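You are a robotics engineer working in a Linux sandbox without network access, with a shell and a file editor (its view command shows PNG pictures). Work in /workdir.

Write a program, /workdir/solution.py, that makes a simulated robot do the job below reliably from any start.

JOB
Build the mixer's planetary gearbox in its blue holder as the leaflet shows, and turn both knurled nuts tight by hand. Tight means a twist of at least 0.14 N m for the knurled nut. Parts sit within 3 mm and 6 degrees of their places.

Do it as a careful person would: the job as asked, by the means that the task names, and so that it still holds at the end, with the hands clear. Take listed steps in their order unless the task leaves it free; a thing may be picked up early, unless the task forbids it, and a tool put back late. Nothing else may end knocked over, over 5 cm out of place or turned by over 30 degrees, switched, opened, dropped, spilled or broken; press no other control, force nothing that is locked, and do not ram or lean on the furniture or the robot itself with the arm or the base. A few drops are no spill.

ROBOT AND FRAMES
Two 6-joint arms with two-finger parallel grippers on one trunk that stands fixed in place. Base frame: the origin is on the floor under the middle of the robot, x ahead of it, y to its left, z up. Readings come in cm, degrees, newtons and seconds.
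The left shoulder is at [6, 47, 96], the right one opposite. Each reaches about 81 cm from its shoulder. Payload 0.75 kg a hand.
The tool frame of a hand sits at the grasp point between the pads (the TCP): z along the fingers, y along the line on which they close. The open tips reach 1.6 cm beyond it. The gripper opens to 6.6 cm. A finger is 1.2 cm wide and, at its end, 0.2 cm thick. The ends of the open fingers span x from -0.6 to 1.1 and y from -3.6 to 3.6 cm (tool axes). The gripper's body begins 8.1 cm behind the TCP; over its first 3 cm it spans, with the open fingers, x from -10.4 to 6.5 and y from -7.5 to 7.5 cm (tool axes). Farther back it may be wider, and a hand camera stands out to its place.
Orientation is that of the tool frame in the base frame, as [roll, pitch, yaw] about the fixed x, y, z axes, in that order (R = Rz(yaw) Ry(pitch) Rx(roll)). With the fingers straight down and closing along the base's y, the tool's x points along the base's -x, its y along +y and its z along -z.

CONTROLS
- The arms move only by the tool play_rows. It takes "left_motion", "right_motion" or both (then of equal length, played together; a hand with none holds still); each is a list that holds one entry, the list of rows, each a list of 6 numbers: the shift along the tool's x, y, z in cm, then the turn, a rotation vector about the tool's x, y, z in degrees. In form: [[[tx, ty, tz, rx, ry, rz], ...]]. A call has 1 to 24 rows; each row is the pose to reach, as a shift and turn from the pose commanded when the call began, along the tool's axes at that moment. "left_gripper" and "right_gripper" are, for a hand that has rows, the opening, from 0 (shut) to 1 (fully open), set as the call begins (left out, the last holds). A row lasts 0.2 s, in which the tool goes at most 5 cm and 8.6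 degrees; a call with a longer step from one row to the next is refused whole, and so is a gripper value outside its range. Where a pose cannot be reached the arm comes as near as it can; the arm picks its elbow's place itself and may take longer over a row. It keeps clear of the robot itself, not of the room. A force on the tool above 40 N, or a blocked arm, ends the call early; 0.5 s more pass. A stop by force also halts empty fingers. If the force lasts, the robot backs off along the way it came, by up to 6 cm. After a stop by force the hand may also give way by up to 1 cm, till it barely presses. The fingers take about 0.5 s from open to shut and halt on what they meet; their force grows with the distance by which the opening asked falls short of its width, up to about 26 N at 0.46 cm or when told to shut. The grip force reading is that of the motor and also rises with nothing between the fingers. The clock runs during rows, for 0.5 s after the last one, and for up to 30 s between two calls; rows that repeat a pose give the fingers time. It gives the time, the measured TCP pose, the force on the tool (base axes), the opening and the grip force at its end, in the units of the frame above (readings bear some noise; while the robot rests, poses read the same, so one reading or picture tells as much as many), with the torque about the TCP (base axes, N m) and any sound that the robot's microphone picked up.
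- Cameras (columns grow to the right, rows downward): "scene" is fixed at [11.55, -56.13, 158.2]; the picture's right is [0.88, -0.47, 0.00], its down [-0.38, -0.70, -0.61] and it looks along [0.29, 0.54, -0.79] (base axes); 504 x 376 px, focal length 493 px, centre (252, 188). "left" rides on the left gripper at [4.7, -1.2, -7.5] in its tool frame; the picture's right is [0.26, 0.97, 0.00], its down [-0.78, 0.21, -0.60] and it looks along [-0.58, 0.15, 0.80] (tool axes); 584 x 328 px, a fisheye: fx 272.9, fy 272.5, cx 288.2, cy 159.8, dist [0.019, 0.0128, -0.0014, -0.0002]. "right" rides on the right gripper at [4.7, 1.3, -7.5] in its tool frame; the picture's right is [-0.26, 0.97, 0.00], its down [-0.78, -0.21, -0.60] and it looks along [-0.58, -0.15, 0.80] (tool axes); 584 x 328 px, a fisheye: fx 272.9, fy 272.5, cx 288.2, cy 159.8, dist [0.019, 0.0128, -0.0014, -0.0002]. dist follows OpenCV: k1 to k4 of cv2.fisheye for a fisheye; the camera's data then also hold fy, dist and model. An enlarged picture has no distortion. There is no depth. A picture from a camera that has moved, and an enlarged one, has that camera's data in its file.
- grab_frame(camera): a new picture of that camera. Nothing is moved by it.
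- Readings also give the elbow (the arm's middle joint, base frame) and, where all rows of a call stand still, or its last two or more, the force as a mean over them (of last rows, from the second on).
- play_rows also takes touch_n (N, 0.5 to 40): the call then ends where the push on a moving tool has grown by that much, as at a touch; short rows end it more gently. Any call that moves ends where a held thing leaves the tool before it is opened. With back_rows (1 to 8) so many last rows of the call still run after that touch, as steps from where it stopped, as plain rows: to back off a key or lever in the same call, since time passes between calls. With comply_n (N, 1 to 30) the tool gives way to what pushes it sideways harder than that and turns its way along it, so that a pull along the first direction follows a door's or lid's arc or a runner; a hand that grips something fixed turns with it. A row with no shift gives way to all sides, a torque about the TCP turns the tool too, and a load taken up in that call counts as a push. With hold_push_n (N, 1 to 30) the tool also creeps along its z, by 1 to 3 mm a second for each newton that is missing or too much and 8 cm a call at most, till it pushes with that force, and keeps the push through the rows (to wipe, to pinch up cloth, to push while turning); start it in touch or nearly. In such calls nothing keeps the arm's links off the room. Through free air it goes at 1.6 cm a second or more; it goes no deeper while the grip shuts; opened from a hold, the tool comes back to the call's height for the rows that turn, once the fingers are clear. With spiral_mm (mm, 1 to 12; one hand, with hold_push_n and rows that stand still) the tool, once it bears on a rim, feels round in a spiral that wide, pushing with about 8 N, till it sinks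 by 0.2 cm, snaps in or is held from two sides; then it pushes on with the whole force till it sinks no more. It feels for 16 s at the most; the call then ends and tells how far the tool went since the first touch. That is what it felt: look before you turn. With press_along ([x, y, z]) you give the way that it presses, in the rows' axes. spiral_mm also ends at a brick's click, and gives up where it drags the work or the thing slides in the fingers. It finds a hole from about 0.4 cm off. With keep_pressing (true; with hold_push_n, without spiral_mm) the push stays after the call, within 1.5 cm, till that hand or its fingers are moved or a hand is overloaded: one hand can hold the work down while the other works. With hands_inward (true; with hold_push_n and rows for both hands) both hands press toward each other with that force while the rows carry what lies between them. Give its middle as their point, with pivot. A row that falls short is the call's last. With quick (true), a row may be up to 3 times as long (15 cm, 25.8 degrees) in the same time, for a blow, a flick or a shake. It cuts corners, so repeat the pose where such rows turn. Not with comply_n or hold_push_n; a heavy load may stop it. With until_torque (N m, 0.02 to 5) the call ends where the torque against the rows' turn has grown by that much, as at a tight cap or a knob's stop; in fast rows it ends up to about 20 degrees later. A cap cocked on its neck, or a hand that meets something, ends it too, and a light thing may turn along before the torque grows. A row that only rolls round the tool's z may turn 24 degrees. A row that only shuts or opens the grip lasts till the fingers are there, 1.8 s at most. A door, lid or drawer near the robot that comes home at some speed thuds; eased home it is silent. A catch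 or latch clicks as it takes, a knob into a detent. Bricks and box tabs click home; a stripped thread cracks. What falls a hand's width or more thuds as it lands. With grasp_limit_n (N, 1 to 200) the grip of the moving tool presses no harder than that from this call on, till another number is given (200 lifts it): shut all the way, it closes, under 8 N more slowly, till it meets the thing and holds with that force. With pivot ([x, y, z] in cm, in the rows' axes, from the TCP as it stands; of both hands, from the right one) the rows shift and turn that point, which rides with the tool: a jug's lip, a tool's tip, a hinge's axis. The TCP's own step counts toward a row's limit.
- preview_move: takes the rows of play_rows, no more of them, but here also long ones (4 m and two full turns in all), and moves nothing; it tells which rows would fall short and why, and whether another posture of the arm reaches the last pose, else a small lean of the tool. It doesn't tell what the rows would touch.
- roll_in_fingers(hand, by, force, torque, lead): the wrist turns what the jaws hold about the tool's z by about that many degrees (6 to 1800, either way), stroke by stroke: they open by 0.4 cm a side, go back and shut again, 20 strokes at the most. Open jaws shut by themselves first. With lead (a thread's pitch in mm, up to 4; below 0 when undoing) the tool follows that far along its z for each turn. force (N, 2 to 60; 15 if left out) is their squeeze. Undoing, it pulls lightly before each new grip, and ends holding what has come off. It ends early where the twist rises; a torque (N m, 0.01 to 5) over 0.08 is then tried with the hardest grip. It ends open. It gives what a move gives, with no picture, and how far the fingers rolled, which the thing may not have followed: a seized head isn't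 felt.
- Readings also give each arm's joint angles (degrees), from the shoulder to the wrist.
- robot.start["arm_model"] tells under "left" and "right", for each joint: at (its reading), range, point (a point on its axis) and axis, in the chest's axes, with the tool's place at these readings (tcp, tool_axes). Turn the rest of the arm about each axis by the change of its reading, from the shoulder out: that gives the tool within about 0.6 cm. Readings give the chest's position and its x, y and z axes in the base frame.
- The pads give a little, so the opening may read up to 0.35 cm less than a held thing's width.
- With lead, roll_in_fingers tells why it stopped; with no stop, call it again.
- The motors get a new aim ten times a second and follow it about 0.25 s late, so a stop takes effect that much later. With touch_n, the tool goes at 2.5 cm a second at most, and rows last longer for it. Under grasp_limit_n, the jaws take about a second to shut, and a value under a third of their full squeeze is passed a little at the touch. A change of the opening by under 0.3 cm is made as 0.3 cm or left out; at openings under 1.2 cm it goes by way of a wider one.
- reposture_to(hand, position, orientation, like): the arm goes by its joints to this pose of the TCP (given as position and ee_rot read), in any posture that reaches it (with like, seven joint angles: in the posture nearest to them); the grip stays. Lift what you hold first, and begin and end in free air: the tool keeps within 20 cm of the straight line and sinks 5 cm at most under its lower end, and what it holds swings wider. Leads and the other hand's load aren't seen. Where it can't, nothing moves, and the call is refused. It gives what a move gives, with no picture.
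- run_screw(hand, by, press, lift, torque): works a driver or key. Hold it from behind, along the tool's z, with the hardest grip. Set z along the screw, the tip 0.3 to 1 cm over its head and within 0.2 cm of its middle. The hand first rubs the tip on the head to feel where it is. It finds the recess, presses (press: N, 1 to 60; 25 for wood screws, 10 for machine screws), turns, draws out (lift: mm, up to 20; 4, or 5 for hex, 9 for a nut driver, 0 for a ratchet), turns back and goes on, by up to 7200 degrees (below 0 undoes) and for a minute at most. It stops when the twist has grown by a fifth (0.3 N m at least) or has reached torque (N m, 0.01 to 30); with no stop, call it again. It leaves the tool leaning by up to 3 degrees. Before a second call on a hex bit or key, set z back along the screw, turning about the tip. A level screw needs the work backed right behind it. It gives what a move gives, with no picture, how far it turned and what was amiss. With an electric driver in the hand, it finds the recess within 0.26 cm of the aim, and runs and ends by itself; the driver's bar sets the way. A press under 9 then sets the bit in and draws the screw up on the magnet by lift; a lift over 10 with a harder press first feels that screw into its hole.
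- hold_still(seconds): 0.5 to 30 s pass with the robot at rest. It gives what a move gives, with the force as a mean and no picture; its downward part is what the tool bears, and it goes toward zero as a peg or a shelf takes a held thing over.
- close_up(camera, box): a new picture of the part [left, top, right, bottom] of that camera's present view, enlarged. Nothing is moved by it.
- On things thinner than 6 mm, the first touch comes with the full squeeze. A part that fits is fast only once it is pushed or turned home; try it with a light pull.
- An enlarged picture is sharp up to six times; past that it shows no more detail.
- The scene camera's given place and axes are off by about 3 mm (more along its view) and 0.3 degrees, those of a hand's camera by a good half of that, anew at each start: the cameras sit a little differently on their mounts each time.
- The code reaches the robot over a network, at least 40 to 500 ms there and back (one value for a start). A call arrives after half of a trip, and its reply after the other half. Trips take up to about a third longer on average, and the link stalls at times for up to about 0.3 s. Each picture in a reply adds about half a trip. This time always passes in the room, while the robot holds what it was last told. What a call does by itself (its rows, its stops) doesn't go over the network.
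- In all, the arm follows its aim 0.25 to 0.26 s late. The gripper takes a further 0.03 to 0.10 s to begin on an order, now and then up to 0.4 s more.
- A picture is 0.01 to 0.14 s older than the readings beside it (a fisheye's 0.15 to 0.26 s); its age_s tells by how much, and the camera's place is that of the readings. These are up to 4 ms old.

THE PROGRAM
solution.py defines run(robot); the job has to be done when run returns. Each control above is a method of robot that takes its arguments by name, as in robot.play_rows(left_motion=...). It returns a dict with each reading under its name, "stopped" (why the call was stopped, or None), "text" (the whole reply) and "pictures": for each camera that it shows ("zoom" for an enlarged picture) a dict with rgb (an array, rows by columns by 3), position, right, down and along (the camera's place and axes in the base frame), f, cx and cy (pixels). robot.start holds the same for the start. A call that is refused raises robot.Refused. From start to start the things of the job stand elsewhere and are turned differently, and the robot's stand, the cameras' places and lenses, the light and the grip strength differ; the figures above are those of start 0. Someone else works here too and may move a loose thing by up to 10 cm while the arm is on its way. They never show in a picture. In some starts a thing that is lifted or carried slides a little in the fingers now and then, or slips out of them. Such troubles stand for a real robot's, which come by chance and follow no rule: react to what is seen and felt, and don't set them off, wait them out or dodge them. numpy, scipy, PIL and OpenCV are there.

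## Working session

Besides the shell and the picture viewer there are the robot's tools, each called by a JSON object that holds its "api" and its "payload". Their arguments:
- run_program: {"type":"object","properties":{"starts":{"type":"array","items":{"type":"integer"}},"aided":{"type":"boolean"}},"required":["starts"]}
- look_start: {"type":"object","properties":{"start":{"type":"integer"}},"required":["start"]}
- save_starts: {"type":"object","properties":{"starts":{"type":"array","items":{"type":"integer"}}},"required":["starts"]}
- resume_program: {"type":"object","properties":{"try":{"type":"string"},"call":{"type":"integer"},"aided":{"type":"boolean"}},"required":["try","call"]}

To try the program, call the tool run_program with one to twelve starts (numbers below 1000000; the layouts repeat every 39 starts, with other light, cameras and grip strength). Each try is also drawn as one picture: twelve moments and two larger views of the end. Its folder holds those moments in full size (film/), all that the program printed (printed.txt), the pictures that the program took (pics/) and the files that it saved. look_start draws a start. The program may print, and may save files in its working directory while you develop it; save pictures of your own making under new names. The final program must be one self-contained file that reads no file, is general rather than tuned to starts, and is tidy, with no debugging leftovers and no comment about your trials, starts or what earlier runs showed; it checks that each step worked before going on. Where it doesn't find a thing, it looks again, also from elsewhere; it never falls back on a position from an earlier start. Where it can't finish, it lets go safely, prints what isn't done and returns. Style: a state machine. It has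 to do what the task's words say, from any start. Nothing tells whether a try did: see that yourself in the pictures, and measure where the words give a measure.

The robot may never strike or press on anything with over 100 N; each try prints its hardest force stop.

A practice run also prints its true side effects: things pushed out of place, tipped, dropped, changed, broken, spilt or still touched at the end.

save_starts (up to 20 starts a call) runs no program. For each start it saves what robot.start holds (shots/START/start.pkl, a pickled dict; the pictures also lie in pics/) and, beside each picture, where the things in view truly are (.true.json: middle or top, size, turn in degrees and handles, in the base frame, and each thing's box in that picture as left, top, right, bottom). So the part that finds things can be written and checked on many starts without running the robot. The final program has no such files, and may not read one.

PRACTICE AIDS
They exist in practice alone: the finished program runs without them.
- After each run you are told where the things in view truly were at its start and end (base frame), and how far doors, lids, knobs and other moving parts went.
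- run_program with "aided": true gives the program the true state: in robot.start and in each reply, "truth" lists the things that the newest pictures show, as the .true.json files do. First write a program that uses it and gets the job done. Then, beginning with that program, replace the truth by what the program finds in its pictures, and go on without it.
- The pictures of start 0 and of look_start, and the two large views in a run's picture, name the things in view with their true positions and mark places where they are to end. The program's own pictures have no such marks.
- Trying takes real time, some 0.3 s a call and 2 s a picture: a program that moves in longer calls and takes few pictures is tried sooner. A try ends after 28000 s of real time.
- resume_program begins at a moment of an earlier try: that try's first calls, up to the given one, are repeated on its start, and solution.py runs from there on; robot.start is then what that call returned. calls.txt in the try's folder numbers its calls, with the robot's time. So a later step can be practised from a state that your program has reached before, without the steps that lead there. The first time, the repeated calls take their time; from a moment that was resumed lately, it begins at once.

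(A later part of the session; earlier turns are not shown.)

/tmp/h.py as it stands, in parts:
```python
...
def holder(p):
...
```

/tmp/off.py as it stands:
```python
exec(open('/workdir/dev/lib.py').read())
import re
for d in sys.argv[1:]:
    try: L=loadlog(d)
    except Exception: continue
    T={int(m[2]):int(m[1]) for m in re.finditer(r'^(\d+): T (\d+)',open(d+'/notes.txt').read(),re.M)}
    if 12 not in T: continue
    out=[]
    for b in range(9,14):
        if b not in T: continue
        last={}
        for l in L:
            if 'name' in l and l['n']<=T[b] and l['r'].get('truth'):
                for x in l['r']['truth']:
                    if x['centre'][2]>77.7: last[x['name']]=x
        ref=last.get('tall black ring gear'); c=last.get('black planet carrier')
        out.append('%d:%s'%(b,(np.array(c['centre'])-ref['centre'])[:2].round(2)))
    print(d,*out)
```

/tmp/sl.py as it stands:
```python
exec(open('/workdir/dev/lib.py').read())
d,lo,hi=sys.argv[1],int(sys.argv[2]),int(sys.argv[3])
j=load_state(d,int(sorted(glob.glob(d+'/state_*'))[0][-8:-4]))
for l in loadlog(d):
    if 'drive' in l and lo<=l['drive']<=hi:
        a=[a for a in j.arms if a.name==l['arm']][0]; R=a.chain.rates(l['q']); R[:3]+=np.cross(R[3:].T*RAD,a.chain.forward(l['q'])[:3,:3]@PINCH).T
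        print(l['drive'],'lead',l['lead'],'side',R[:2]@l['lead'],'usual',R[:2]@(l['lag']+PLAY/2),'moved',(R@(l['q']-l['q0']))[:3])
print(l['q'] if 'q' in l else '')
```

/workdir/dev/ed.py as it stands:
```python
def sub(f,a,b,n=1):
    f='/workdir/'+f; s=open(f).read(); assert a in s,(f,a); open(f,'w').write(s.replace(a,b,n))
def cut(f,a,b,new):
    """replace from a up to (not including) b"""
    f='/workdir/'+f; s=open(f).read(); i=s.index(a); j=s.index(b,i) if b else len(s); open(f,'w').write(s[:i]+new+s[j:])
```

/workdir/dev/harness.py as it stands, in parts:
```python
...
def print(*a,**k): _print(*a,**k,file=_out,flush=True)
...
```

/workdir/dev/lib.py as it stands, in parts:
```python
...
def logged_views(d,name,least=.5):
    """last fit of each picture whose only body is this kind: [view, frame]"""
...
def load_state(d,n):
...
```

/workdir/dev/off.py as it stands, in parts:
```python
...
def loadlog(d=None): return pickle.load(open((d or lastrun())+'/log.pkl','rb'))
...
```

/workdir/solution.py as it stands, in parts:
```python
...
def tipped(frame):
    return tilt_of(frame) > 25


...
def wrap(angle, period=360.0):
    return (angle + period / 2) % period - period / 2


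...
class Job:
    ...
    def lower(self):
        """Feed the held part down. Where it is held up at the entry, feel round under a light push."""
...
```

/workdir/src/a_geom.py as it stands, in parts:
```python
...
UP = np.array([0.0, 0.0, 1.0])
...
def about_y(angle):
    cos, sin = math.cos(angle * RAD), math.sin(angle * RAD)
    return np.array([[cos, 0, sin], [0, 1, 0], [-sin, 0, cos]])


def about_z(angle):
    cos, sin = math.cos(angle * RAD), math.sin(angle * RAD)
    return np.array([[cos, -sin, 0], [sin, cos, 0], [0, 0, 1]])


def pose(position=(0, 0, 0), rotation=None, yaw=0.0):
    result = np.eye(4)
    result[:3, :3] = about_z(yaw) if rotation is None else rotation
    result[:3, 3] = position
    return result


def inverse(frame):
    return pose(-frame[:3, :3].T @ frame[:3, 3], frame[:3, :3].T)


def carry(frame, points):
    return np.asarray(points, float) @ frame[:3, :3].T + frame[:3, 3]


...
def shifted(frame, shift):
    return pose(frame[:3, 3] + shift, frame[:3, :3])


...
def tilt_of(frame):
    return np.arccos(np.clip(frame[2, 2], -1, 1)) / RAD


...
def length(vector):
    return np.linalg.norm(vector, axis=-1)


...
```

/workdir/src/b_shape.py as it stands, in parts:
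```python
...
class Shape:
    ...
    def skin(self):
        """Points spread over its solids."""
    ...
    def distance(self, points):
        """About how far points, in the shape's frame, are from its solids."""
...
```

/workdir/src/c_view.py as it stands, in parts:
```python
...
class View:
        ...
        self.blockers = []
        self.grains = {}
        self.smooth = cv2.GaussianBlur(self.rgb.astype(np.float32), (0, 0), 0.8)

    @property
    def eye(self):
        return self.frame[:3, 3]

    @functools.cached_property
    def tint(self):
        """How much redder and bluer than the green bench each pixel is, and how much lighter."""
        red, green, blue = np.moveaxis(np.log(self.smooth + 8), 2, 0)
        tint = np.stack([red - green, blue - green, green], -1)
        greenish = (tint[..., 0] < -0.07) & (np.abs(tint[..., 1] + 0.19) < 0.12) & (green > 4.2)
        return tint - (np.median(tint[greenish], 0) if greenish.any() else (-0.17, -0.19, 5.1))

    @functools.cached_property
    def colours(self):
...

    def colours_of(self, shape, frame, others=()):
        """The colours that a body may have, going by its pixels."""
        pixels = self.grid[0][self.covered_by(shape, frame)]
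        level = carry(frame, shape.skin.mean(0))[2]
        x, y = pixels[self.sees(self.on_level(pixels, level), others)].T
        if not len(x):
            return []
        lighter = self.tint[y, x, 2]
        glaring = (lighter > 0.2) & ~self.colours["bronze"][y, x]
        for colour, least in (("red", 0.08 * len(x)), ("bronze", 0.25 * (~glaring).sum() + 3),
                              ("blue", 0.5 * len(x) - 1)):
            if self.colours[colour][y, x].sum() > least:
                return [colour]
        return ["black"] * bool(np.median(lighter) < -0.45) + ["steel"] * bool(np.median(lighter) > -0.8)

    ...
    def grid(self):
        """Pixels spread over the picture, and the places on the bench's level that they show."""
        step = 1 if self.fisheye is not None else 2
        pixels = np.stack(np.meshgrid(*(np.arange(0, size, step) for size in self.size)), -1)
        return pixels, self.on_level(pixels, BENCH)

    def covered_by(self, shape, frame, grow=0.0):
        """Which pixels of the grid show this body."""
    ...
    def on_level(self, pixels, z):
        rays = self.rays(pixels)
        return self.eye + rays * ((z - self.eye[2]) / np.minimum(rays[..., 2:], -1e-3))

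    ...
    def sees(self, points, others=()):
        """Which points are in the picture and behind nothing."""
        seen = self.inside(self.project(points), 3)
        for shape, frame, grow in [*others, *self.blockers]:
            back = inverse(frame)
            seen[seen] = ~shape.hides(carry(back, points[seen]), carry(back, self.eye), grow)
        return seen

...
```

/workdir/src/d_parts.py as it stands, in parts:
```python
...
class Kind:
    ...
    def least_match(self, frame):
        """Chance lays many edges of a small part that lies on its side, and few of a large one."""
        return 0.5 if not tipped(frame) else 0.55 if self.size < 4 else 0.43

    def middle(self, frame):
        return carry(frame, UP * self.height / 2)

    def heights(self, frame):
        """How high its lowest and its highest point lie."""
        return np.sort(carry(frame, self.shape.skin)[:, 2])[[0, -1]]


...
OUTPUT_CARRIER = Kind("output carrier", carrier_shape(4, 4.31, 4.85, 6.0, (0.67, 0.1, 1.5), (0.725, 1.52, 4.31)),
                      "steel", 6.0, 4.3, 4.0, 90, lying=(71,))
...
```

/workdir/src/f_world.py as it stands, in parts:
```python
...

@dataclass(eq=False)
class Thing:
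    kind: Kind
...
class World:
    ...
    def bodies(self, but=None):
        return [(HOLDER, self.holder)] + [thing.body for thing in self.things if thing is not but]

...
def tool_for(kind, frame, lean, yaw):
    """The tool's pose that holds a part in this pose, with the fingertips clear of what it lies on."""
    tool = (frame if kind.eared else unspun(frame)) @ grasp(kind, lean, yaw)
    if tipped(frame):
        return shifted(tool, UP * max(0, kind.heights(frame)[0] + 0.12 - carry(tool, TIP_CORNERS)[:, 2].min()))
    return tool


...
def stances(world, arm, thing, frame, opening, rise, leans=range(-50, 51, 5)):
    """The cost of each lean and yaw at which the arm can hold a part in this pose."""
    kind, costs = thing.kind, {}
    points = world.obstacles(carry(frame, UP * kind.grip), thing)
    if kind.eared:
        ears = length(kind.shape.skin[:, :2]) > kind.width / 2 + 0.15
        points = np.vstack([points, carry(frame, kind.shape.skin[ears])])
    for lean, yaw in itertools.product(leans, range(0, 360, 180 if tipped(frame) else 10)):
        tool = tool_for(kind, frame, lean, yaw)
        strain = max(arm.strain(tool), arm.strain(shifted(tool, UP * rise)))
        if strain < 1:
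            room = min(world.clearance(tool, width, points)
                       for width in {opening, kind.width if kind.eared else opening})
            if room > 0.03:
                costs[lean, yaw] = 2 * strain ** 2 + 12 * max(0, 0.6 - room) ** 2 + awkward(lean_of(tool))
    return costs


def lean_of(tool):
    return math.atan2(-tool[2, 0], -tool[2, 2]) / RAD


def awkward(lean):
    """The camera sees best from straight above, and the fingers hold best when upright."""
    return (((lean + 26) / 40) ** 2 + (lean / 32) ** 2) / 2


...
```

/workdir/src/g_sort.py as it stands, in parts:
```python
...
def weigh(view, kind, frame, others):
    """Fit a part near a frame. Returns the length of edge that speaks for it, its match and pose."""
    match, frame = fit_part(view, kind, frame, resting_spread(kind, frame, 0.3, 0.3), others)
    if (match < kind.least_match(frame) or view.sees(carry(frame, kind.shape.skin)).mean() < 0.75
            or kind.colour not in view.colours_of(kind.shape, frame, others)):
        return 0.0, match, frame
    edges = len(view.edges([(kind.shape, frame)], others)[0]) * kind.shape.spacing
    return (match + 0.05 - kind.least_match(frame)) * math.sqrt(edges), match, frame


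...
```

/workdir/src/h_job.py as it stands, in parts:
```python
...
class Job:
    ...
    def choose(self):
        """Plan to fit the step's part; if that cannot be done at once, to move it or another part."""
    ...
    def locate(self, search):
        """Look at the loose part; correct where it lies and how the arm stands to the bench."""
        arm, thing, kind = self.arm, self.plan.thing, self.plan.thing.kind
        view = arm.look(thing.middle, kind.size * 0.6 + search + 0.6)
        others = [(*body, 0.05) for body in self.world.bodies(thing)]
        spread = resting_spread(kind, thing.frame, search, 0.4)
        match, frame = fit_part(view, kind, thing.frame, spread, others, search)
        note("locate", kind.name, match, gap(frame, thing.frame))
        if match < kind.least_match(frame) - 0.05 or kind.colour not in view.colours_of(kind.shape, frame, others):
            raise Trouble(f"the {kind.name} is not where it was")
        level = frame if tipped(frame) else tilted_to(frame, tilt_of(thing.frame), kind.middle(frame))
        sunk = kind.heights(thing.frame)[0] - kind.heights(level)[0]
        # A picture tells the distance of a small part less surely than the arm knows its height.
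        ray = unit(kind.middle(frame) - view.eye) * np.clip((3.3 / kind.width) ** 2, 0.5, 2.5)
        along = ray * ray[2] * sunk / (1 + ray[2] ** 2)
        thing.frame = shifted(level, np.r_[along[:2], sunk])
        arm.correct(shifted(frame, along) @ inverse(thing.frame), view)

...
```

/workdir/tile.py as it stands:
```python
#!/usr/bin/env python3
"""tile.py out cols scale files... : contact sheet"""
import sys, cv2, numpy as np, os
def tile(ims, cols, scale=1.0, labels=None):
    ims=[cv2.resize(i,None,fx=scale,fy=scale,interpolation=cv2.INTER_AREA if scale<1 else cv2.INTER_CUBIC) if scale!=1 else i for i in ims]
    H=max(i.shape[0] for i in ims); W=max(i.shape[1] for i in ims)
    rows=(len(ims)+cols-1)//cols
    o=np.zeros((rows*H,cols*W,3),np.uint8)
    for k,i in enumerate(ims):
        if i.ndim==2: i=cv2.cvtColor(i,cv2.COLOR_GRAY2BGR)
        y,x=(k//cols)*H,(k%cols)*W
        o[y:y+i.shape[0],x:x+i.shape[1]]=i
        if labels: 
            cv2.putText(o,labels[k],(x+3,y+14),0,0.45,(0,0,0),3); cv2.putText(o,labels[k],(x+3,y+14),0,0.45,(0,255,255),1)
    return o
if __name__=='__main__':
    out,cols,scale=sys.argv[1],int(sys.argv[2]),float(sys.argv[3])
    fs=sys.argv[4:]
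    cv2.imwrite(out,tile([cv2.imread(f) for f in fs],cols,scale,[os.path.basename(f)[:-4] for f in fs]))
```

```bash
cd /workdir; cat > /tmp/pl.py <<'E'
exec(open('/workdir/dev/lib.py').read())
import time
rng=np.random.default_rng(0)
def show(j):
    t0=time.time(); j.setbacks=0
    try: j.choose()
    except Trouble as e: print('   NONE',e,'%.1f s'%(time.time()-t0)); return None
    p=j.plan; a=lean_of(tool_for(p.thing.kind,p.thing.frame,p.lean,p.pick_yaw)); b=lean_of(tool_for(p.thing.kind,p.goal,p.lean,p.place_yaw))
    print('  ',p.thing.kind.name,'FIT' if p.fits else 'aside %s tilt %d az %d'%(p.goal[:2,3].round(),tilt_of(p.goal),math.degrees(math.atan2(p.goal[1,2],p.goal[0,2]))),p.arm.name,p.lean,p.pick_yaw,p.place_yaw,'leans %d %d cost %.1f'%(a,b,p.cost),'%.1f s'%(time.time()-t0))
    return p
def runit(j):
    for k in range(4):
        p=show(j)
        if p is None or p.fits: break
        p.thing.frame=p.goal; p.thing.set_aside=True
j=load_state('runs/040_start19',303); print('start19'); runit(j)
for k in range(int(sys.argv[1])):
    d,n=[('040_start0',186),('040_start19',303)][k%2]
    j=load_state('runs/'+d,n); w=j.world; t=[t for t in w.things if t.kind is OUTPUT_CARRIER][0]
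    while True:
        c=w.holder[:3,3]+(rng.uniform(-17,7),rng.uniform(-38,30),0); az=rng.uniform(0,360)
        F=pose(rotation=about_z(az)@about_y(71)); F=shifted(F,c-OUTPUT_CARRIER.middle(F)*(1,1,0)-UP*OUTPUT_CARRIER.heights(F)[0])
        sk=carry(F,OUTPUT_CARRIER.shape.skin)
        if min(s.distance(carry(inverse(f),sk)).min() for s,f in w.bodies(t))>0.05 and w.leaflets.distance(sk).min()>0: break
    t.frame=F; print(d,c[:2].round(),'az %d'%az); runit(j)
E
python3 /tmp/pl.py 16
```

```text
start19
   output carrier aside [31. -4.] tilt 71 az 45 right -80 180 180 leans -7 -9 cost 3.9 1.2 s
   output carrier FIT left -45 180 100 leans 25 -45 cost 2.3 0.1 s
040_start0 [38. 13.] az 328
   output carrier FIT left 50 0 290 leans -20 50 cost 3.6 0.1 s
040_start19 [42.  2.] az 195
   output carrier FIT left -45 180 100 leans 25 -45 cost 2.3 0.2 s
040_start0 [ 59. -40.] az 262
   output carrier FIT right -60 180 250 leans 10 -59 cost 5.4 0.0 s
040_start19 [32. 11.] az 194
   tall black ring gear aside [34.  0.] tilt 0 az 0 left -10 100 100 leans -10 -10 cost 0.3 7.0 s
   output carrier FIT left -55 180 90 leans 15 -55 cost 4.8 0.1 s
040_start0 [ 45. -13.] az 10
   output carrier FIT right 55 0 80 leans -15 55 cost 4.4 0.0 s
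040_start19 [31. -2.] az 232
   output carrier FIT right -55 180 260 leans 15 -55 cost 4.6 0.1 s
040_start0 [62.  5.] az 234
   short bronze ring gear aside [50. 10.] tilt 0 az 0 left -20 310 130 leans -20 -20 cost 0.4 3.0 s
   motor pinion aside [44.  1.] tilt 0 az 0 right -10 160 250 leans -10 -10 cost 0.3 2.0 s
   bronze planet aside [41.  7.] tilt 0 az 0 right -20 130 250 leans -20 -20 cost 0.6 2.1 s
   knurled nut aside [ 51. -15.] tilt 0 az 0 right -10 150 150 leans -10 -10 cost 0.3 2.1 s
040_start19 [40. 13.] az 336
   output carrier FIT left -45 180 100 leans 25 -45 cost 2.9 0.1 s
040_start0 [47. -3.] az 115
   output carrier FIT left -45 180 120 leans 25 -45 cost 2.4 0.1 s
040_start19 [30.  9.] az 283
   output carrier FIT right -45 180 260 leans 25 -45 cost 2.3 0.3 s
040_start0 [ 46. -32.] az 162
   output carrier FIT right 30 0 70 leans -40 29 cost 2.3 0.1 s
040_start19 [ 38. -34.] az 32
   output carrier FIT right 40 0 80 leans -30 40 cost 2.6 0.1 s
040_start0 [ 52. -22.] az 241
   output carrier FIT right -45 180 260 leans 25 -45 cost 2.3 0.1 s
040_start19 [30. -5.] az 333
   output carrier FIT right -45 180 260 leans 25 -45 cost 2.3 0.1 s
040_start0 [ 61. -11.] az 272
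   knurled nut aside [45.  2.] tilt 0 az 0 right -15 150 250 leans -14 -14 cost 0.3 2.0 s
   steel planet aside [51.  7.] tilt 0 az 0 right -40 120 220 leans -40 -40 cost 2.5 2.0 s
   black planet carrier aside [43. 10.] tilt 0 az 0 right -35 130 250 leans -35 -35 cost 1.3 1.9 s
   bronze planet aside [ 51. -15.] tilt 0 az 0 right -10 100 180 leans -10 -10 cost 0.3 2.2 s
040_start19 [38.  2.] az 256
   output carrier FIT right -45 180 260 leans 25 -45 cost 2.3 0.2 s
```

```bash
cd /workdir; python3 - <<'E'
exec(open('dev/ed.py').read())
f='src/f_world.py'
sub(f,'''    for lean, yaw in itertools.product(leans, range(0, 360, 180 if tipped(frame) else 10)):
        tool = tool_for(kind, frame, lean, yaw)
''','''    # Only under a wide part that lies on its side is there room for one finger to be the lower.
    yaws = [yaw for yaw in range(0, 360, 10) if not tipped(frame) or abs(wrap(yaw, 180)) <= 30 * (kind.width > 4)]
    for lean, yaw in itertools.product(leans, yaws):
        tool = tool_for(kind, frame, lean, yaw)
''')
sub(f,'''                costs[lean, yaw] = 2 * strain ** 2 + 12 * max(0, 0.6 - room) ** 2 + awkward(lean_of(tool))
''','''                costs[lean, yaw] = 2 * strain ** 2 + 12 * max(0, 0.6 - room) ** 2 + awkward(tool)
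''')
cut(f,'def awkward','@dataclass\nclass Plan','''def awkward(tool):
    """The camera sees best from straight above, and the fingers hold best when upright."""
    lean = lean_of(tool)
    return (((lean + 26) / 40) ** 2 + (lean / 32) ** 2) / 2 + 6 * tool[2, 1] ** 2


''')
sub('dev/t1.py','UPTO=19','UPTO=int(os.environ.get("UPTO",19))' ) if 0 else None
s=open('mk').read().replace("fi) > solution.py","fi; [ -n \"$U\" ] && echo \"UPTO=$U\") > solution.py"); open('mk','w').write(s)
E
python3 /tmp/pl.py 16 | grep -A4 "62.  5\|61. -11\|32. 11\|start19$"; U=4 R=040_start19:303 ./mk harness n0 t1; tail -c 100 solution.py
```

```text
start19
   output carrier aside [31. -4.] tilt 71 az 45 right -80 180 180 leans -7 -9 cost 3.9 3.5 s
   output carrier FIT left -45 180 100 leans 25 -45 cost 2.3 0.2 s
040_start0 [38. 13.] az 328
   output carrier FIT left -45 190 120 leans 25 -45 cost 3.1 0.1 s
--
040_start19 [32. 11.] az 194
   output carrier FIT left -45 150 100 leans 23 -45 cost 3.5 0.3 s
040_start0 [ 45. -13.] az 10
   output carrier FIT right 55 10 80 leans -15 55 cost 3.9 0.1 s
040_start19 [31. -2.] az 232
--
040_start0 [62.  5.] az 234
   short bronze ring gear aside [50. 10.] tilt 0 az 0 left -20 310 130 leans -20 -20 cost 0.4 11.0 s
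   motor pinion aside [44.  1.] tilt 0 az 0 right -10 160 250 leans -10 -10 cost 0.3 10.1 s
   bronze planet aside [41.  7.] tilt 0 az 0 right -20 130 250 leans -20 -20 cost 0.6 10.1 s
   knurled nut aside [ 51. -15.] tilt 0 az 0 right -10 150 150 leans -10 -10 cost 0.3 10.3 s
--
040_start0 [ 61. -11.] az 272
   output carrier FIT right -50 190 270 leans 20 -50 cost 8.5 0.1 s
040_start19 [38.  2.] az 256
   output carrier FIT right -45 180 260 leans 25 -45 cost 2.3 0.3 s
0hPT1NFlIeUUYwLaW50ZXJydXB0ZWSUavcCAABq+AIAAIwLRklORF9IT0xERVKUh5RRjAZqdWRnZWSUSwJ1YoaULg=='
UPTO=4
```

{"api": "resume_program", "payload": {"try": "040_start19", "call": 303, "aided": true}}

```text
start 19: the program ran to its end; ended at 976 s after 164 calls; force stops 0; side effects: none; picture: runs/041_start19/film.png
truly, at the start (base frame, cm): gearbox housing middle [34.2, -1.9, 77.8], turned -95.0 degrees; large ball bearing middle [42.1, 0.2, 74.4], turned -175.0 degrees; output carrier middle [52.2, -7.7, 75.6], turned 46.0 degrees; black planet carrier middle [49.6, -28.8, 77.3], turned -90.0 degrees; motor pinion middle [49.4, -44.7, 75.9], turned 148.0 degrees; steel planet gear middle [30.7, -16.5, 74.6], turned -126.0 degrees; steel planet gear middle [37.1, -29.4, 74.6], turned -72.0 degrees; steel planet gear middle [42.7, -24.2, 74.6], turned -115.0 degrees; steel planet gear middle [42.1, -42.4, 74.6], turned 151.0 degrees; bronze planet gear middle [37.3, -14.8, 74.5], turned -107.0 degrees; bronze planet gear middle [29.9, -9.7, 74.5], turned -122.0 degrees; bronze planet gear middle [29.2, -22.0, 74.5], turned -75.0 degrees; tall black ring gear middle [30.3, 16.6, 75.0], turned 51.0 degrees; short bronze ring gear middle [46.5, 11.1, 74.7], turned -124.0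 degrees; gearbox end cover middle [57.9, 21.7, 74.8], turned -165.0 degrees; small ball bearing middle [62.4, -36.8, 74.4], turned -34.0 degrees
truly, at the end (base frame, cm): gearbox housing middle [45.1, -9.5, 80.2], turned -90.0 degrees; large ball bearing middle [45.0, -9.5, 78.5], turned -101.0 degrees; output carrier middle [45.0, -9.6, 77.8], turned -40.0 degrees; black planet carrier middle [49.6, -28.8, 77.3], turned -90.0 degrees; motor pinion middle [49.4, -44.7, 75.9], turned 148.0 degrees; steel planet gear middle [30.7, -16.5, 74.6], turned -126.0 degrees; steel planet gear middle [37.1, -29.4, 74.6], turned -72.0 degrees; steel planet gear middle [46.2, -10.5, 80.3], turned -5.0 degrees; steel planet gear middle [42.1, -42.4, 74.6], turned 151.0 degrees; bronze planet gear middle [37.3, -14.8, 74.5], turned -107.0 degrees; bronze planet gear middle [29.9, -9.7, 74.5], turned -122.0 degrees; bronze planet gear middle [29.2, -22.0, 74.5], turned -75.0 degrees; tall black ring gear middle [30.3, 16.6, 75.0], turned 51.0 degrees; short bronze ring gear middle [46.5, 11.1, 74.7], turned -124.0 degrees; gearbox end cover middle [57.9, 21.7, 74.8], turned -165.0 degrees; small ball bearing middle [62.4, -36.8, 74.4], turned -34.0 degrees
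built 4 []
real 442 s, cpu 23 s, calls 467
```

```bash
cd /workdir; grep -v "turned" runs/041_start19/notes.txt | cut -c1-420; ls runs/041_start19/dbg*
```

```text
303: == output carrier right -80 180 180 3.90 ASIDE [51.92 -7.97 75.64] 72.15
307: locate output carrier 0.61 [ 0.2  -0.15 -0.32 -0.95 -1.62 -0.5 ]
310: locate output carrier 0.55 [-0.02  0.03  0.02  0.08  0.15  0.04]
336: opening 4.19 [ 0.11  0.16  0.35  0.14 -0.68 -0.26]
339: grip 0.30 [-0.1  -0.01 -0.01  1.45  0.1   0.51] SLID 0.67 [-0.02  0.16 -0.29  7.56 -2.61  0.61]
341: grip 0.63 [-0.    0.01  0.01  0.01  0.13 -0.09]
354: set down 1.12/1 0.99/1 0.88/2 0.65/0 0.53/0 0.42/3 0.26/1 0.13/1 -0.08/1 -0.09/1 -0.12/4 -0.13/7
360: locate output carrier 0.59 [ 0.2  -0.06 -0.11  0.38  0.94  0.  ]
360: == output carrier left -45 180 100 2.28  [33.62 -1.56 75.61] 70.99
365: locate output carrier 0.67 [-0.11 -0.04 -0.08  0.    0.19  0.03]
pick: the output carrier is not where it was
368: lacking ['output carrier']
372:   ident 6.8 output carrier:71/0.55/1.35 steel planet:0/0.18/0.00 output carrier:68/0.18/0.00
372:   ident 2.1 bronze planet:0/0.39/0.00 motor pinion:0/0.33/0.00 steel planet:0/0.29/0.00
372:   ident 1.8 steel planet:0/0.33/0.00 motor pinion:0/0.29/0.00
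373:   ident 2.6 bronze planet:0/0.80/1.06 steel planet:0/0.78/0.00 knurled nut:0/0.36/0.00
373:   ident 2.1 steel planet:1/0.84/0.00 motor pinion:0/0.25/0.00
373:   ident 1.5 motor pinion:0/0.33/0.00 steel planet:0/0.21/0.00
373:   ident 1.2
374:   ident 0.9 motor pinion:0/0.31/0.00
374:   ident 0.8 motor pinion:0/0.18/0.00
375:   ident 6.3 output carrier:71/0.66/0.00 output carrier:73/0.42/0.00 output carrier:68/0.24/0.00
375:   ident 2.4 steel planet:0/0.31/0.00 motor pinion:0/0.22/0.00
375:   ident 0.9 motor pinion:0/0.29/0.00
376:   ident 4.2 output carrier:72/0.58/0.00 output carrier:73/0.43/0.00 steel planet:0/0.19/0.00
376:   ident 2.6 steel planet:0/0.30/0.00 motor pinion:0/0.22/0.00
376:   ident 0.9 motor pinion:0/0.30/0.00
376: == output carrier left 35 0 300 2.48  [33.61 -1.63 75.61] 70.91
378: locate output carrier 0.59 [-0.16 -0.02 -0.09 -0.05  0.36 -0.08]
381: locate output carrier 0.59 [-0.01 -0.01  0.05  0.07  0.24 -0.06]
389: opening 4.19 [ 0.01  0.02 -0.07 -0.15 -0.6   0.44]
392: grip 0.62 [-0.01 -0.05  0.02 -0.21 -0.1   0.35]
395: gearbox 0.86 589 [ 0.01  0.01 -0.09  0.15  0.3  -0.11]
395: grip 0.63 [-0.02 -0.01  0.01 -0.24  0.12  0.01]
395: seen [ 0.16  0.09 -5.67  0.11  0.43  0.08] over entry 1.47
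401: gearbox 0.80 672 [-0.02  0.01 -0.02  0.    0.02  0.  ]
401: grip 0.62 [ 0.    0.   -0.    0.02 -0.02  0.07]
401: seen [-0.1  -0.02 -4.76 -0.48  0.74 -0.16] over entry 0.56
416: down 0.56/0.10/0 0.40/0.04/0 0.38/0.05/1 -0.17/0.09/0 -0.55/0.12/1 -0.79/0.03/0 -1.14/0.05/1 -1.54/0.12/0 -1.71/0.07/1 -1.97/0.11/1 -2.39/0.08/0 -2.52/0.06/1 -2.76/0.12/1 -3.21/0.03/0 -3.33/0.03/2 -3.93/0.03/1 left -0.03
417: gearbox 0.71 521 [ 0.01 -0.01  0.04 -0.18  0.11  0.12]
417: grip 0.55 [ 0.02 -0.04 -0.02 -0.17 -0.08 -0.05]
417: seen [ 0.05 -0.13 -0.22 -2.49 -0.64 -0.54] over entry -3.98
422: gearbox 0.80 256 [-0.03  0.04 -0.01  0.24 -0.06 -0.24]
422: placed 0.82 [ 0.02 -0.08  0.04 -0.78 -0.73  0.43]
   TRUTH [45.0, -9.5, 77.8] [74.8, 80.8] tilt 0 seat z 74.80 
422: T 3 393
422: == steel planet right -10 0 110 0.26  [ 42.34 -24.59  74.6 ] 0.00
426: locate steel planet 0.77 [-0.07  0.16 -0.02  0.05  0.13  0.1 ]
429: locate steel planet 0.71 [-0.07  0.03  0.07  0.36  0.16 20.08]
445: opening 1.58 [-0.01  0.08  0.03  0.65 -0.48 -0.36]
448: grip 0.75 [ 0.04  0.02 -0.01 -0.01 -0.01 -0.16]
451: gearbox 0.69 607 [-0.08 -0.18 -0.08 -0.2  -0.2  -0.16]
451: grip 0.77 [-0.01  0.01  0.    0.02  0.01  0.01]
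451: seen [-0.11  0.13 -4.1   0.46 -0.56 -0.56] over entry 2.95
455: gearbox 0.74 625 [ 0.01  0.01 -0.02  0.03  0.03  0.05]
455: grip 0.76 [ 0.    0.   -0.01  0.   -0.01 -0.09]
455: seen [-0.13  0.14 -1.78  0.28 -0.1   0.07] over entry 0.63
461: down 0.63/0.19/0 0.45/0.08/0 0.16/0.14/-0 -0.06/0.07/1 -0.08/0.06/1 -0.28/0.04/-0 -0.42/0.02/0 left 0.03
462: gearbox 0.72 604 [-0.01 -0.01  0.   -0.03  0.05  0.04]
462: grip 0.76 [ 0.    0.   -0.01  0.   -0.02 -0.09]
462: seen [-0.06  0.05 -0.71  0.55  0.18  0.07] over entry -0.44
467: gearbox 0.73 950 [ 0.05 -0.02  0.01  0.13 -0.01  0.01]
467: placed 0.80 [ 0.04  0.   -0.14 -0.24 -0.15 20.  ]
   TRUTH [46.2, -10.5, 80.3] [79.7, 80.9] tilt 0 seat z 79.65 
467: T 4 442
runs/041_start19/dbg_0307.jpg
runs/041_start19/dbg_0310.jpg
runs/041_start19/dbg_0339.jpg
runs/041_start19/dbg_0341.jpg
runs/041_start19/dbg_0360.jpg
runs/041_start19/dbg_0365.jpg
runs/041_start19/dbg_0372.jpg
runs/041_start19/dbg_0373.jpg
runs/041_start19/dbg_0374.jpg
runs/041_start19/dbg_0375.jpg
runs/041_start19/dbg_0376.jpg
runs/041_start19/dbg_0378.jpg
runs/041_start19/dbg_0381.jpg
runs/041_start19/dbg_0392.jpg
runs/041_start19/dbg_0395.jpg
runs/041_start19/dbg_0401.jpg
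runs/041_start19/dbg_0417.jpg
runs/041_start19/dbg_0422.jpg
runs/041_start19/dbg_0426.jpg
runs/041_start19/dbg_0429.jpg
runs/041_start19/dbg_0448.jpg
runs/041_start19/dbg_0451.jpg
runs/041_start19/dbg_0455.jpg
runs/041_start19/dbg_0462.jpg
runs/041_start19/dbg_0467.jpg
```

```bash
cd /workdir; python3 /tmp/sl.py runs/041_start19 311 334 | cut -c1-130; python3 - <<'E'
exec(open('/workdir/dev/lib.py').read())
for v,F in logged_views('runs/041_start19','OUTPUT_CARRIER',.5):
    px=v.grid[0][v.covered_by(OUTPUT_CARRIER.shape,F)]; x,y=px.T
    print(v.n,v.colours_of(OUTPUT_CARRIER.shape,F),np.percentile(v.tint[y,x,2],[25,50,75]),[round(v.colours[c][y,x].mean(),2) for c in('red','bronze','blue')])
E
python3 tile.py v/a.png 3 0.7 runs/041_start19/dbg_0310.jpg runs/041_start19/dbg_0365.jpg runs/041_start19/dbg_0401.jpg
```

```text
311 lead [ 0.35 -0.37  1.08  0.52 -0.53  0.  ] side [-0.53  0.29] usual [-0.01  0.46] moved [-0.3  -0.03 -0.46]
312 lead [ 0.39 -0.38  1.05  0.53 -0.79  0.23] side [-0.47  0.4 ] usual [-0.01  0.47] moved [-0.12 -0.07 -0.38]
313 lead [ 0.42 -0.61  1.09  0.48 -1.13  0.31] side [-0.35  0.54] usual [-0.01  0.47] moved [-0.11 -0.05 -0.33]
314 lead [ 0.28 -0.81  1.35  0.47 -1.4   0.11] side [-0.23  0.45] usual [-0.01  0.47] moved [0.02 0.26 0.18]
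315 lead [ 0.29 -0.89  1.42  0.23 -1.14  0.1 ] side [-0.25  0.33] usual [-0.01  0.47] moved [ 0.08  0.07 -0.02]
316 lead [ 0.3  -0.92  1.39  0.07 -0.85  0.24] side [-0.28  0.24] usual [-0.01  0.47] moved [ 0.01 -0.03 -0.01]
317 lead [ 0.28 -0.86  1.18  0.6  -0.56  0.01] side [-0.4   0.33] usual [-0.01  0.47] moved [ 0.13 -0.17  0.02]
318 lead [ 0.28 -1.02  0.91  0.58 -0.38 -0.02] side [-0.31  0.41] usual [-0.01  0.47] moved [-0.17 -0.05 -0.28]
319 lead [ 0.29 -0.96  0.38  0.59 -0.06 -0.01] side [-0.22  0.49] usual [-0.01  0.47] moved [-0.06 -0.02  0.02]
320 lead [ 0.29 -0.89  0.49  0.58 -0.39 -0.01] side [-0.19  0.52] usual [-0.01  0.47] moved [0.04 0.05 0.36]
321 lead [ 0.27 -0.49  0.68  0.42 -0.75  0.11] side [-0.21  0.41] usual [-0.01  0.47] moved [ 0.02  0.11 -0.02]
322 lead [ 0.24 -0.71  1.24  0.38 -1.15  0.15] side [-0.22  0.36] usual [-0.    0.48] moved [ 0.04  0.02 -0.27]
323 lead [ 0.25 -0.52  1.21  0.26 -1.04  0.25] side [-0.26  0.26] usual [-0.    0.48] moved [0.04 0.04 0.01]
324 lead [ 0.22 -0.62  0.97  0.34 -0.79  0.31] side [-0.22  0.3 ] usual [-0.    0.48] moved [-0.06 -0.11 -0.4 ]
325 lead [ 0.25 -1.    1.67  0.3  -1.21  0.39] side [-0.26  0.28] usual [0.   0.48] moved [0.07 0.02 0.09]
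326 lead [ 0.23 -1.11  1.73  0.38 -1.11  0.43] side [-0.29  0.27] usual [0.   0.48] moved [ 0.   -0.   -0.02]
327 lead [ 0.23 -1.02  0.98  0.49 -0.82  0.04] side [-0.15  0.45] usual [0.   0.48] moved [-0.16 -0.19 -0.23]
328 lead [ 0.3  -1.04  1.84  0.41 -1.44  0.21] side [-0.31  0.38] usual [-0.    0.48] moved [0.23 0.18 0.69]
329 lead [ 0.29 -0.61  0.88  0.52 -0.28  0.14] side [-0.41  0.3 ] usual [0.   0.49] moved [-0.07 -0.02 -0.65]
330 lead [ 0.25 -0.83  1.41  0.69 -1.09  0.18] side [-0.34  0.41] usual [0.   0.49] moved [-0.1  -0.1   0.24]
331 lead [ 0.16 -0.77  1.18  0.7  -1.07  0.25] side [-0.22  0.38] usual [-0.    0.49] moved [-0.09  0.09  0.02]
332 lead [-0.04 -2.52  1.68  0.64 -1.05 -0.25] side [0.18 0.42] usual [-0.01  0.47] moved [0.19 0.12 0.61]
333 lead [ 0.05 -0.66  1.66  0.56 -1.15 -0.03] side [-0.3   0.09] usual [0.01 0.46] moved [ 0.01 -0.14 -0.18]
334 lead [ 0.04 -0.55  1.57  0.66 -1.08 -0.09] side [-0.33  0.08] usual [0.01 0.47] moved [-0.02 -0.   -0.21]

307 ['steel'] [-0.36 -0.24  0.  ] [np.float64(0.0), np.float64(0.0), np.float64(0.0)]
310 ['steel'] [-0.38 -0.29 -0.17] [np.float64(0.0), np.float64(0.0), np.float64(0.0)]
339 ['steel'] [-0.49 -0.42 -0.36] [np.float64(0.0), np.float64(0.0), np.float64(0.0)]
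341 ['black'] [-0.86 -0.81 -0.62] [np.float64(0.0), np.float64(0.0), np.float64(0.0)]
360 ['black', 'steel'] [-0.74 -0.53 -0.07] [np.float64(0.0), np.float64(0.0), np.float64(0.0)]
365 ['black'] [-0.89 -0.83 -0.7 ] [np.float64(0.0), np.float64(0.0), np.float64(0.0)]
372 ['steel'] [-0.68 -0.39  0.02] [np.float64(0.0), np.float64(0.0), np.float64(0.0)]
375 ['steel'] [-0.55 -0.14  0.17] [np.float64(0.0), np.float64(0.0), np.float64(0.0)]
376 ['steel'] [-0.61 -0.18  0.19] [np.float64(0.0), np.float64(0.0), np.float64(0.0)]
378 ['steel'] [-0.69 -0.4   0.02] [np.float64(0.0), np.float64(0.0), np.float64(0.0)]
381 ['black', 'steel'] [-0.83 -0.49 -0.02] [np.float64(0.0), np.float64(0.0), np.float64(0.0)]
392 ['black', 'steel'] [-0.84 -0.53 -0.01] [np.float64(0.0), np.float64(0.0), np.float64(0.0)]
395 ['steel'] [-0.67 -0.37  0.32] [np.float64(0.0), np.float64(0.0), np.float64(0.0)]
401 ['steel'] [-0.65 -0.35  0.31] [np.float64(0.0), np.float64(0.0), np.float64(0.0)]
417 ['black', 'steel'] [-0.7  -0.48  0.25] [np.float64(0.0), np.float64(0.0), np.float64(0.0)]
422 ['steel'] [0.26 0.57 0.57] [np.float64(0.0), np.float64(0.0), np.float64(0.0)]
451 [] [-0.64 -0.28 -0.1 ] [np.float64(0.0), np.float64(0.0), np.float64(0.0)]
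455 ['black', 'steel'] [-0.73 -0.61 -0.22] [np.float64(0.0), np.float64(0.0), np.float64(0.0)]
462 ['black'] [-0.76 -0.63 -0.25] [np.float64(0.0), np.float64(0.0), np.float64(0.0)]
467 ['steel'] [-0.27 -0.17 -0.03] [np.float64(0.0), np.float64(0.0), np.float64(0.0)]
```

View /workdir/v/a.png

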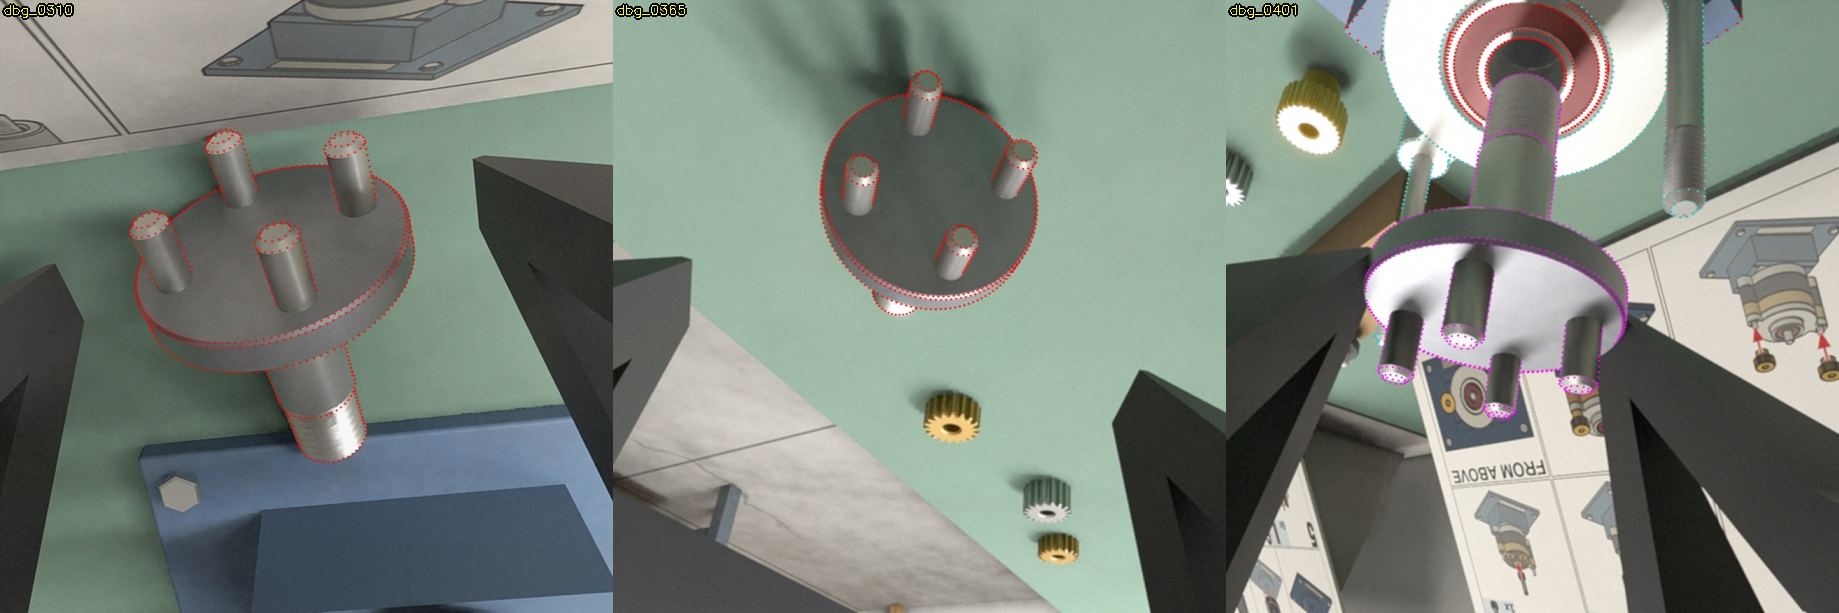

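```bash
cd /workdir; python3 - <<'E'
exec(open('dev/ed.py').read())
f='src/c_view.py'
cut(f,'    def colours_of','    @functools.cached_property\n    def grid','''    def has_colour(self, colour, shape, frame, others=(), strict=True):
        """Whether a body's pixels go with this colour. Steel may mirror something dark, so it is only
        told from black if strict."""
        pixels = self.grid[0][self.covered_by(shape, frame)]
        level = carry(frame, shape.skin.mean(0))[2]
        x, y = pixels[self.sees(self.on_level(pixels, level), others)].T
        if not len(x):
            return False
        lighter = self.tint[y, x, 2]
        glaring = (lighter > 0.2) & ~self.colours["bronze"][y, x]
        for hue, least in (("red", 0.08 * len(x)), ("bronze", 0.25 * (~glaring).sum() + 3),
                           ("blue", 0.5 * len(x) - 1)):
            if self.colours[hue][y, x].sum() > least:
                return colour == hue
        if colour == "steel":
            return not strict or np.median(lighter) > -0.8
        return colour == "black" and (not strict or np.median(lighter) < -0.45)

''')
sub('src/g_sort.py','or kind.colour not in view.colours_of(kind.shape, frame, others)):','or not view.has_colour(kind.colour, kind.shape, frame, others, not tipped(frame))):')
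sub('src/h_job.py','if match < kind.least_match(frame) - 0.05 or kind.colour not in view.colours_of(kind.shape, frame, others):','''if (match < kind.least_match(frame) - 0.05
                or not view.has_colour(kind.colour, kind.shape, frame, others, strict=False)):''')
E
grep -n colours_of src/*; cat > /tmp/band.py <<'E'
exec(open('/workdir/dev/lib.py').read())
R=[]
for d in glob.glob('runs/040_start*')+['runs/041_start19']:
    for l in loadlog(d):
        if 'drive' in l and l['n']==2: R.append(np.r_[l['q'],l['q']-l['q0'],l['lead'],l['force'][2],l['arm']=='left'])
R=np.array(R); print(len(R))
q,dq,lead=R[:,:6],R[:,6:12],R[:,12:18]
fore=q[:,1]+q[:,2]
for j,name,x,edges in ((2,'J4 vs forearm pitch',fore,[60,90,105,120,135,150,180]),(1,'J2 vs J2',q[:,1],[-60,-20,0,15,30,45,70]),(0,'J1 vs J2',q[:,1],[-60,0,30,70]),(4,'J6 vs J6',q[:,4],[0,40,70,100,130])):
    print(name)
    for a,b in itertools.pairwise(edges):
        s=(x>a)&(x<=b); up=s&(dq[:,j]>.08); dn=s&(dq[:,j]<-.08)
        if up.sum()>5 and dn.sum()>5: print('  ',a,b,s.sum(),'up',np.percentile(lead[up,j],[25,50,75]),'down',np.percentile(lead[dn,j],[25,50,75]))
E
python3 /tmp/band.py; python3 - <<'E'
exec(open('/workdir/dev/lib.py').read())
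print([l['q'] for l in loadlog('runs/041_start19') if l.get('drive')==325])
import re
o=[]
for d in glob.glob('runs/040_start*'):
    t=open(d+'/notes.txt').read()
    for m in re.finditer(r'(\d+): locate [^\n]*\n(\d+): opening \S+ \[([^\]]*)\]',t): o.append([int(m[2])-int(m[1])-2,*map(float,m[3].split()[:3])])
o=np.array(o); print(np.percentile(o[:,0],[25,50,75,90,97,100]),np.percentile(o[:,3],[0,3,10,50,90,97,100]),np.percentile(length(o[:,1:3]),[50,90,97,100]))
E
```

```text
2690
J4 vs forearm pitch
   90 105 1057 up [0.26 0.65 1.03] down [0.08 0.54 0.96]
   105 120 1078 up [0.26 0.51 0.85] down [0.25 0.54 0.87]
   120 135 448 up [0.25 0.4  0.57] down [-0.16  0.06  0.41]
   135 150 97 up [0.22 0.31 0.43] down [-0.39 -0.31 -0.12]
J2 vs J2
   30 45 574 up [0.02 0.19 0.38] down [-1.17 -0.23  0.03]
   45 70 2043 up [-0.26 -0.    0.3 ] down [-0.31  0.06  0.33]
J1 vs J2
   30 70 2617 up [0.02 0.1  0.21] down [-0.19 -0.12  0.05]
J6 vs J6
   0 40 155 up [-0.69 -0.43 -0.11] down [-0.76 -0.46 -0.21]
   40 70 1913 up [-0.69 -0.35 -0.05] down [-0.66 -0.38 -0.14]
   70 100 615 up [-0.81 -0.52 -0.3 ] down [-0.7  -0.41 -0.21]
[array([  42.48,   64.7 ,   37.9 ,   -7.26,   69.54, -139.02])]
[ 5.    6.   10.   14.   18.76 22.  ] [-0.32 -0.25 -0.15  0.    0.13  0.22  0.32] [0.1  0.2  0.23 0.34]
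```

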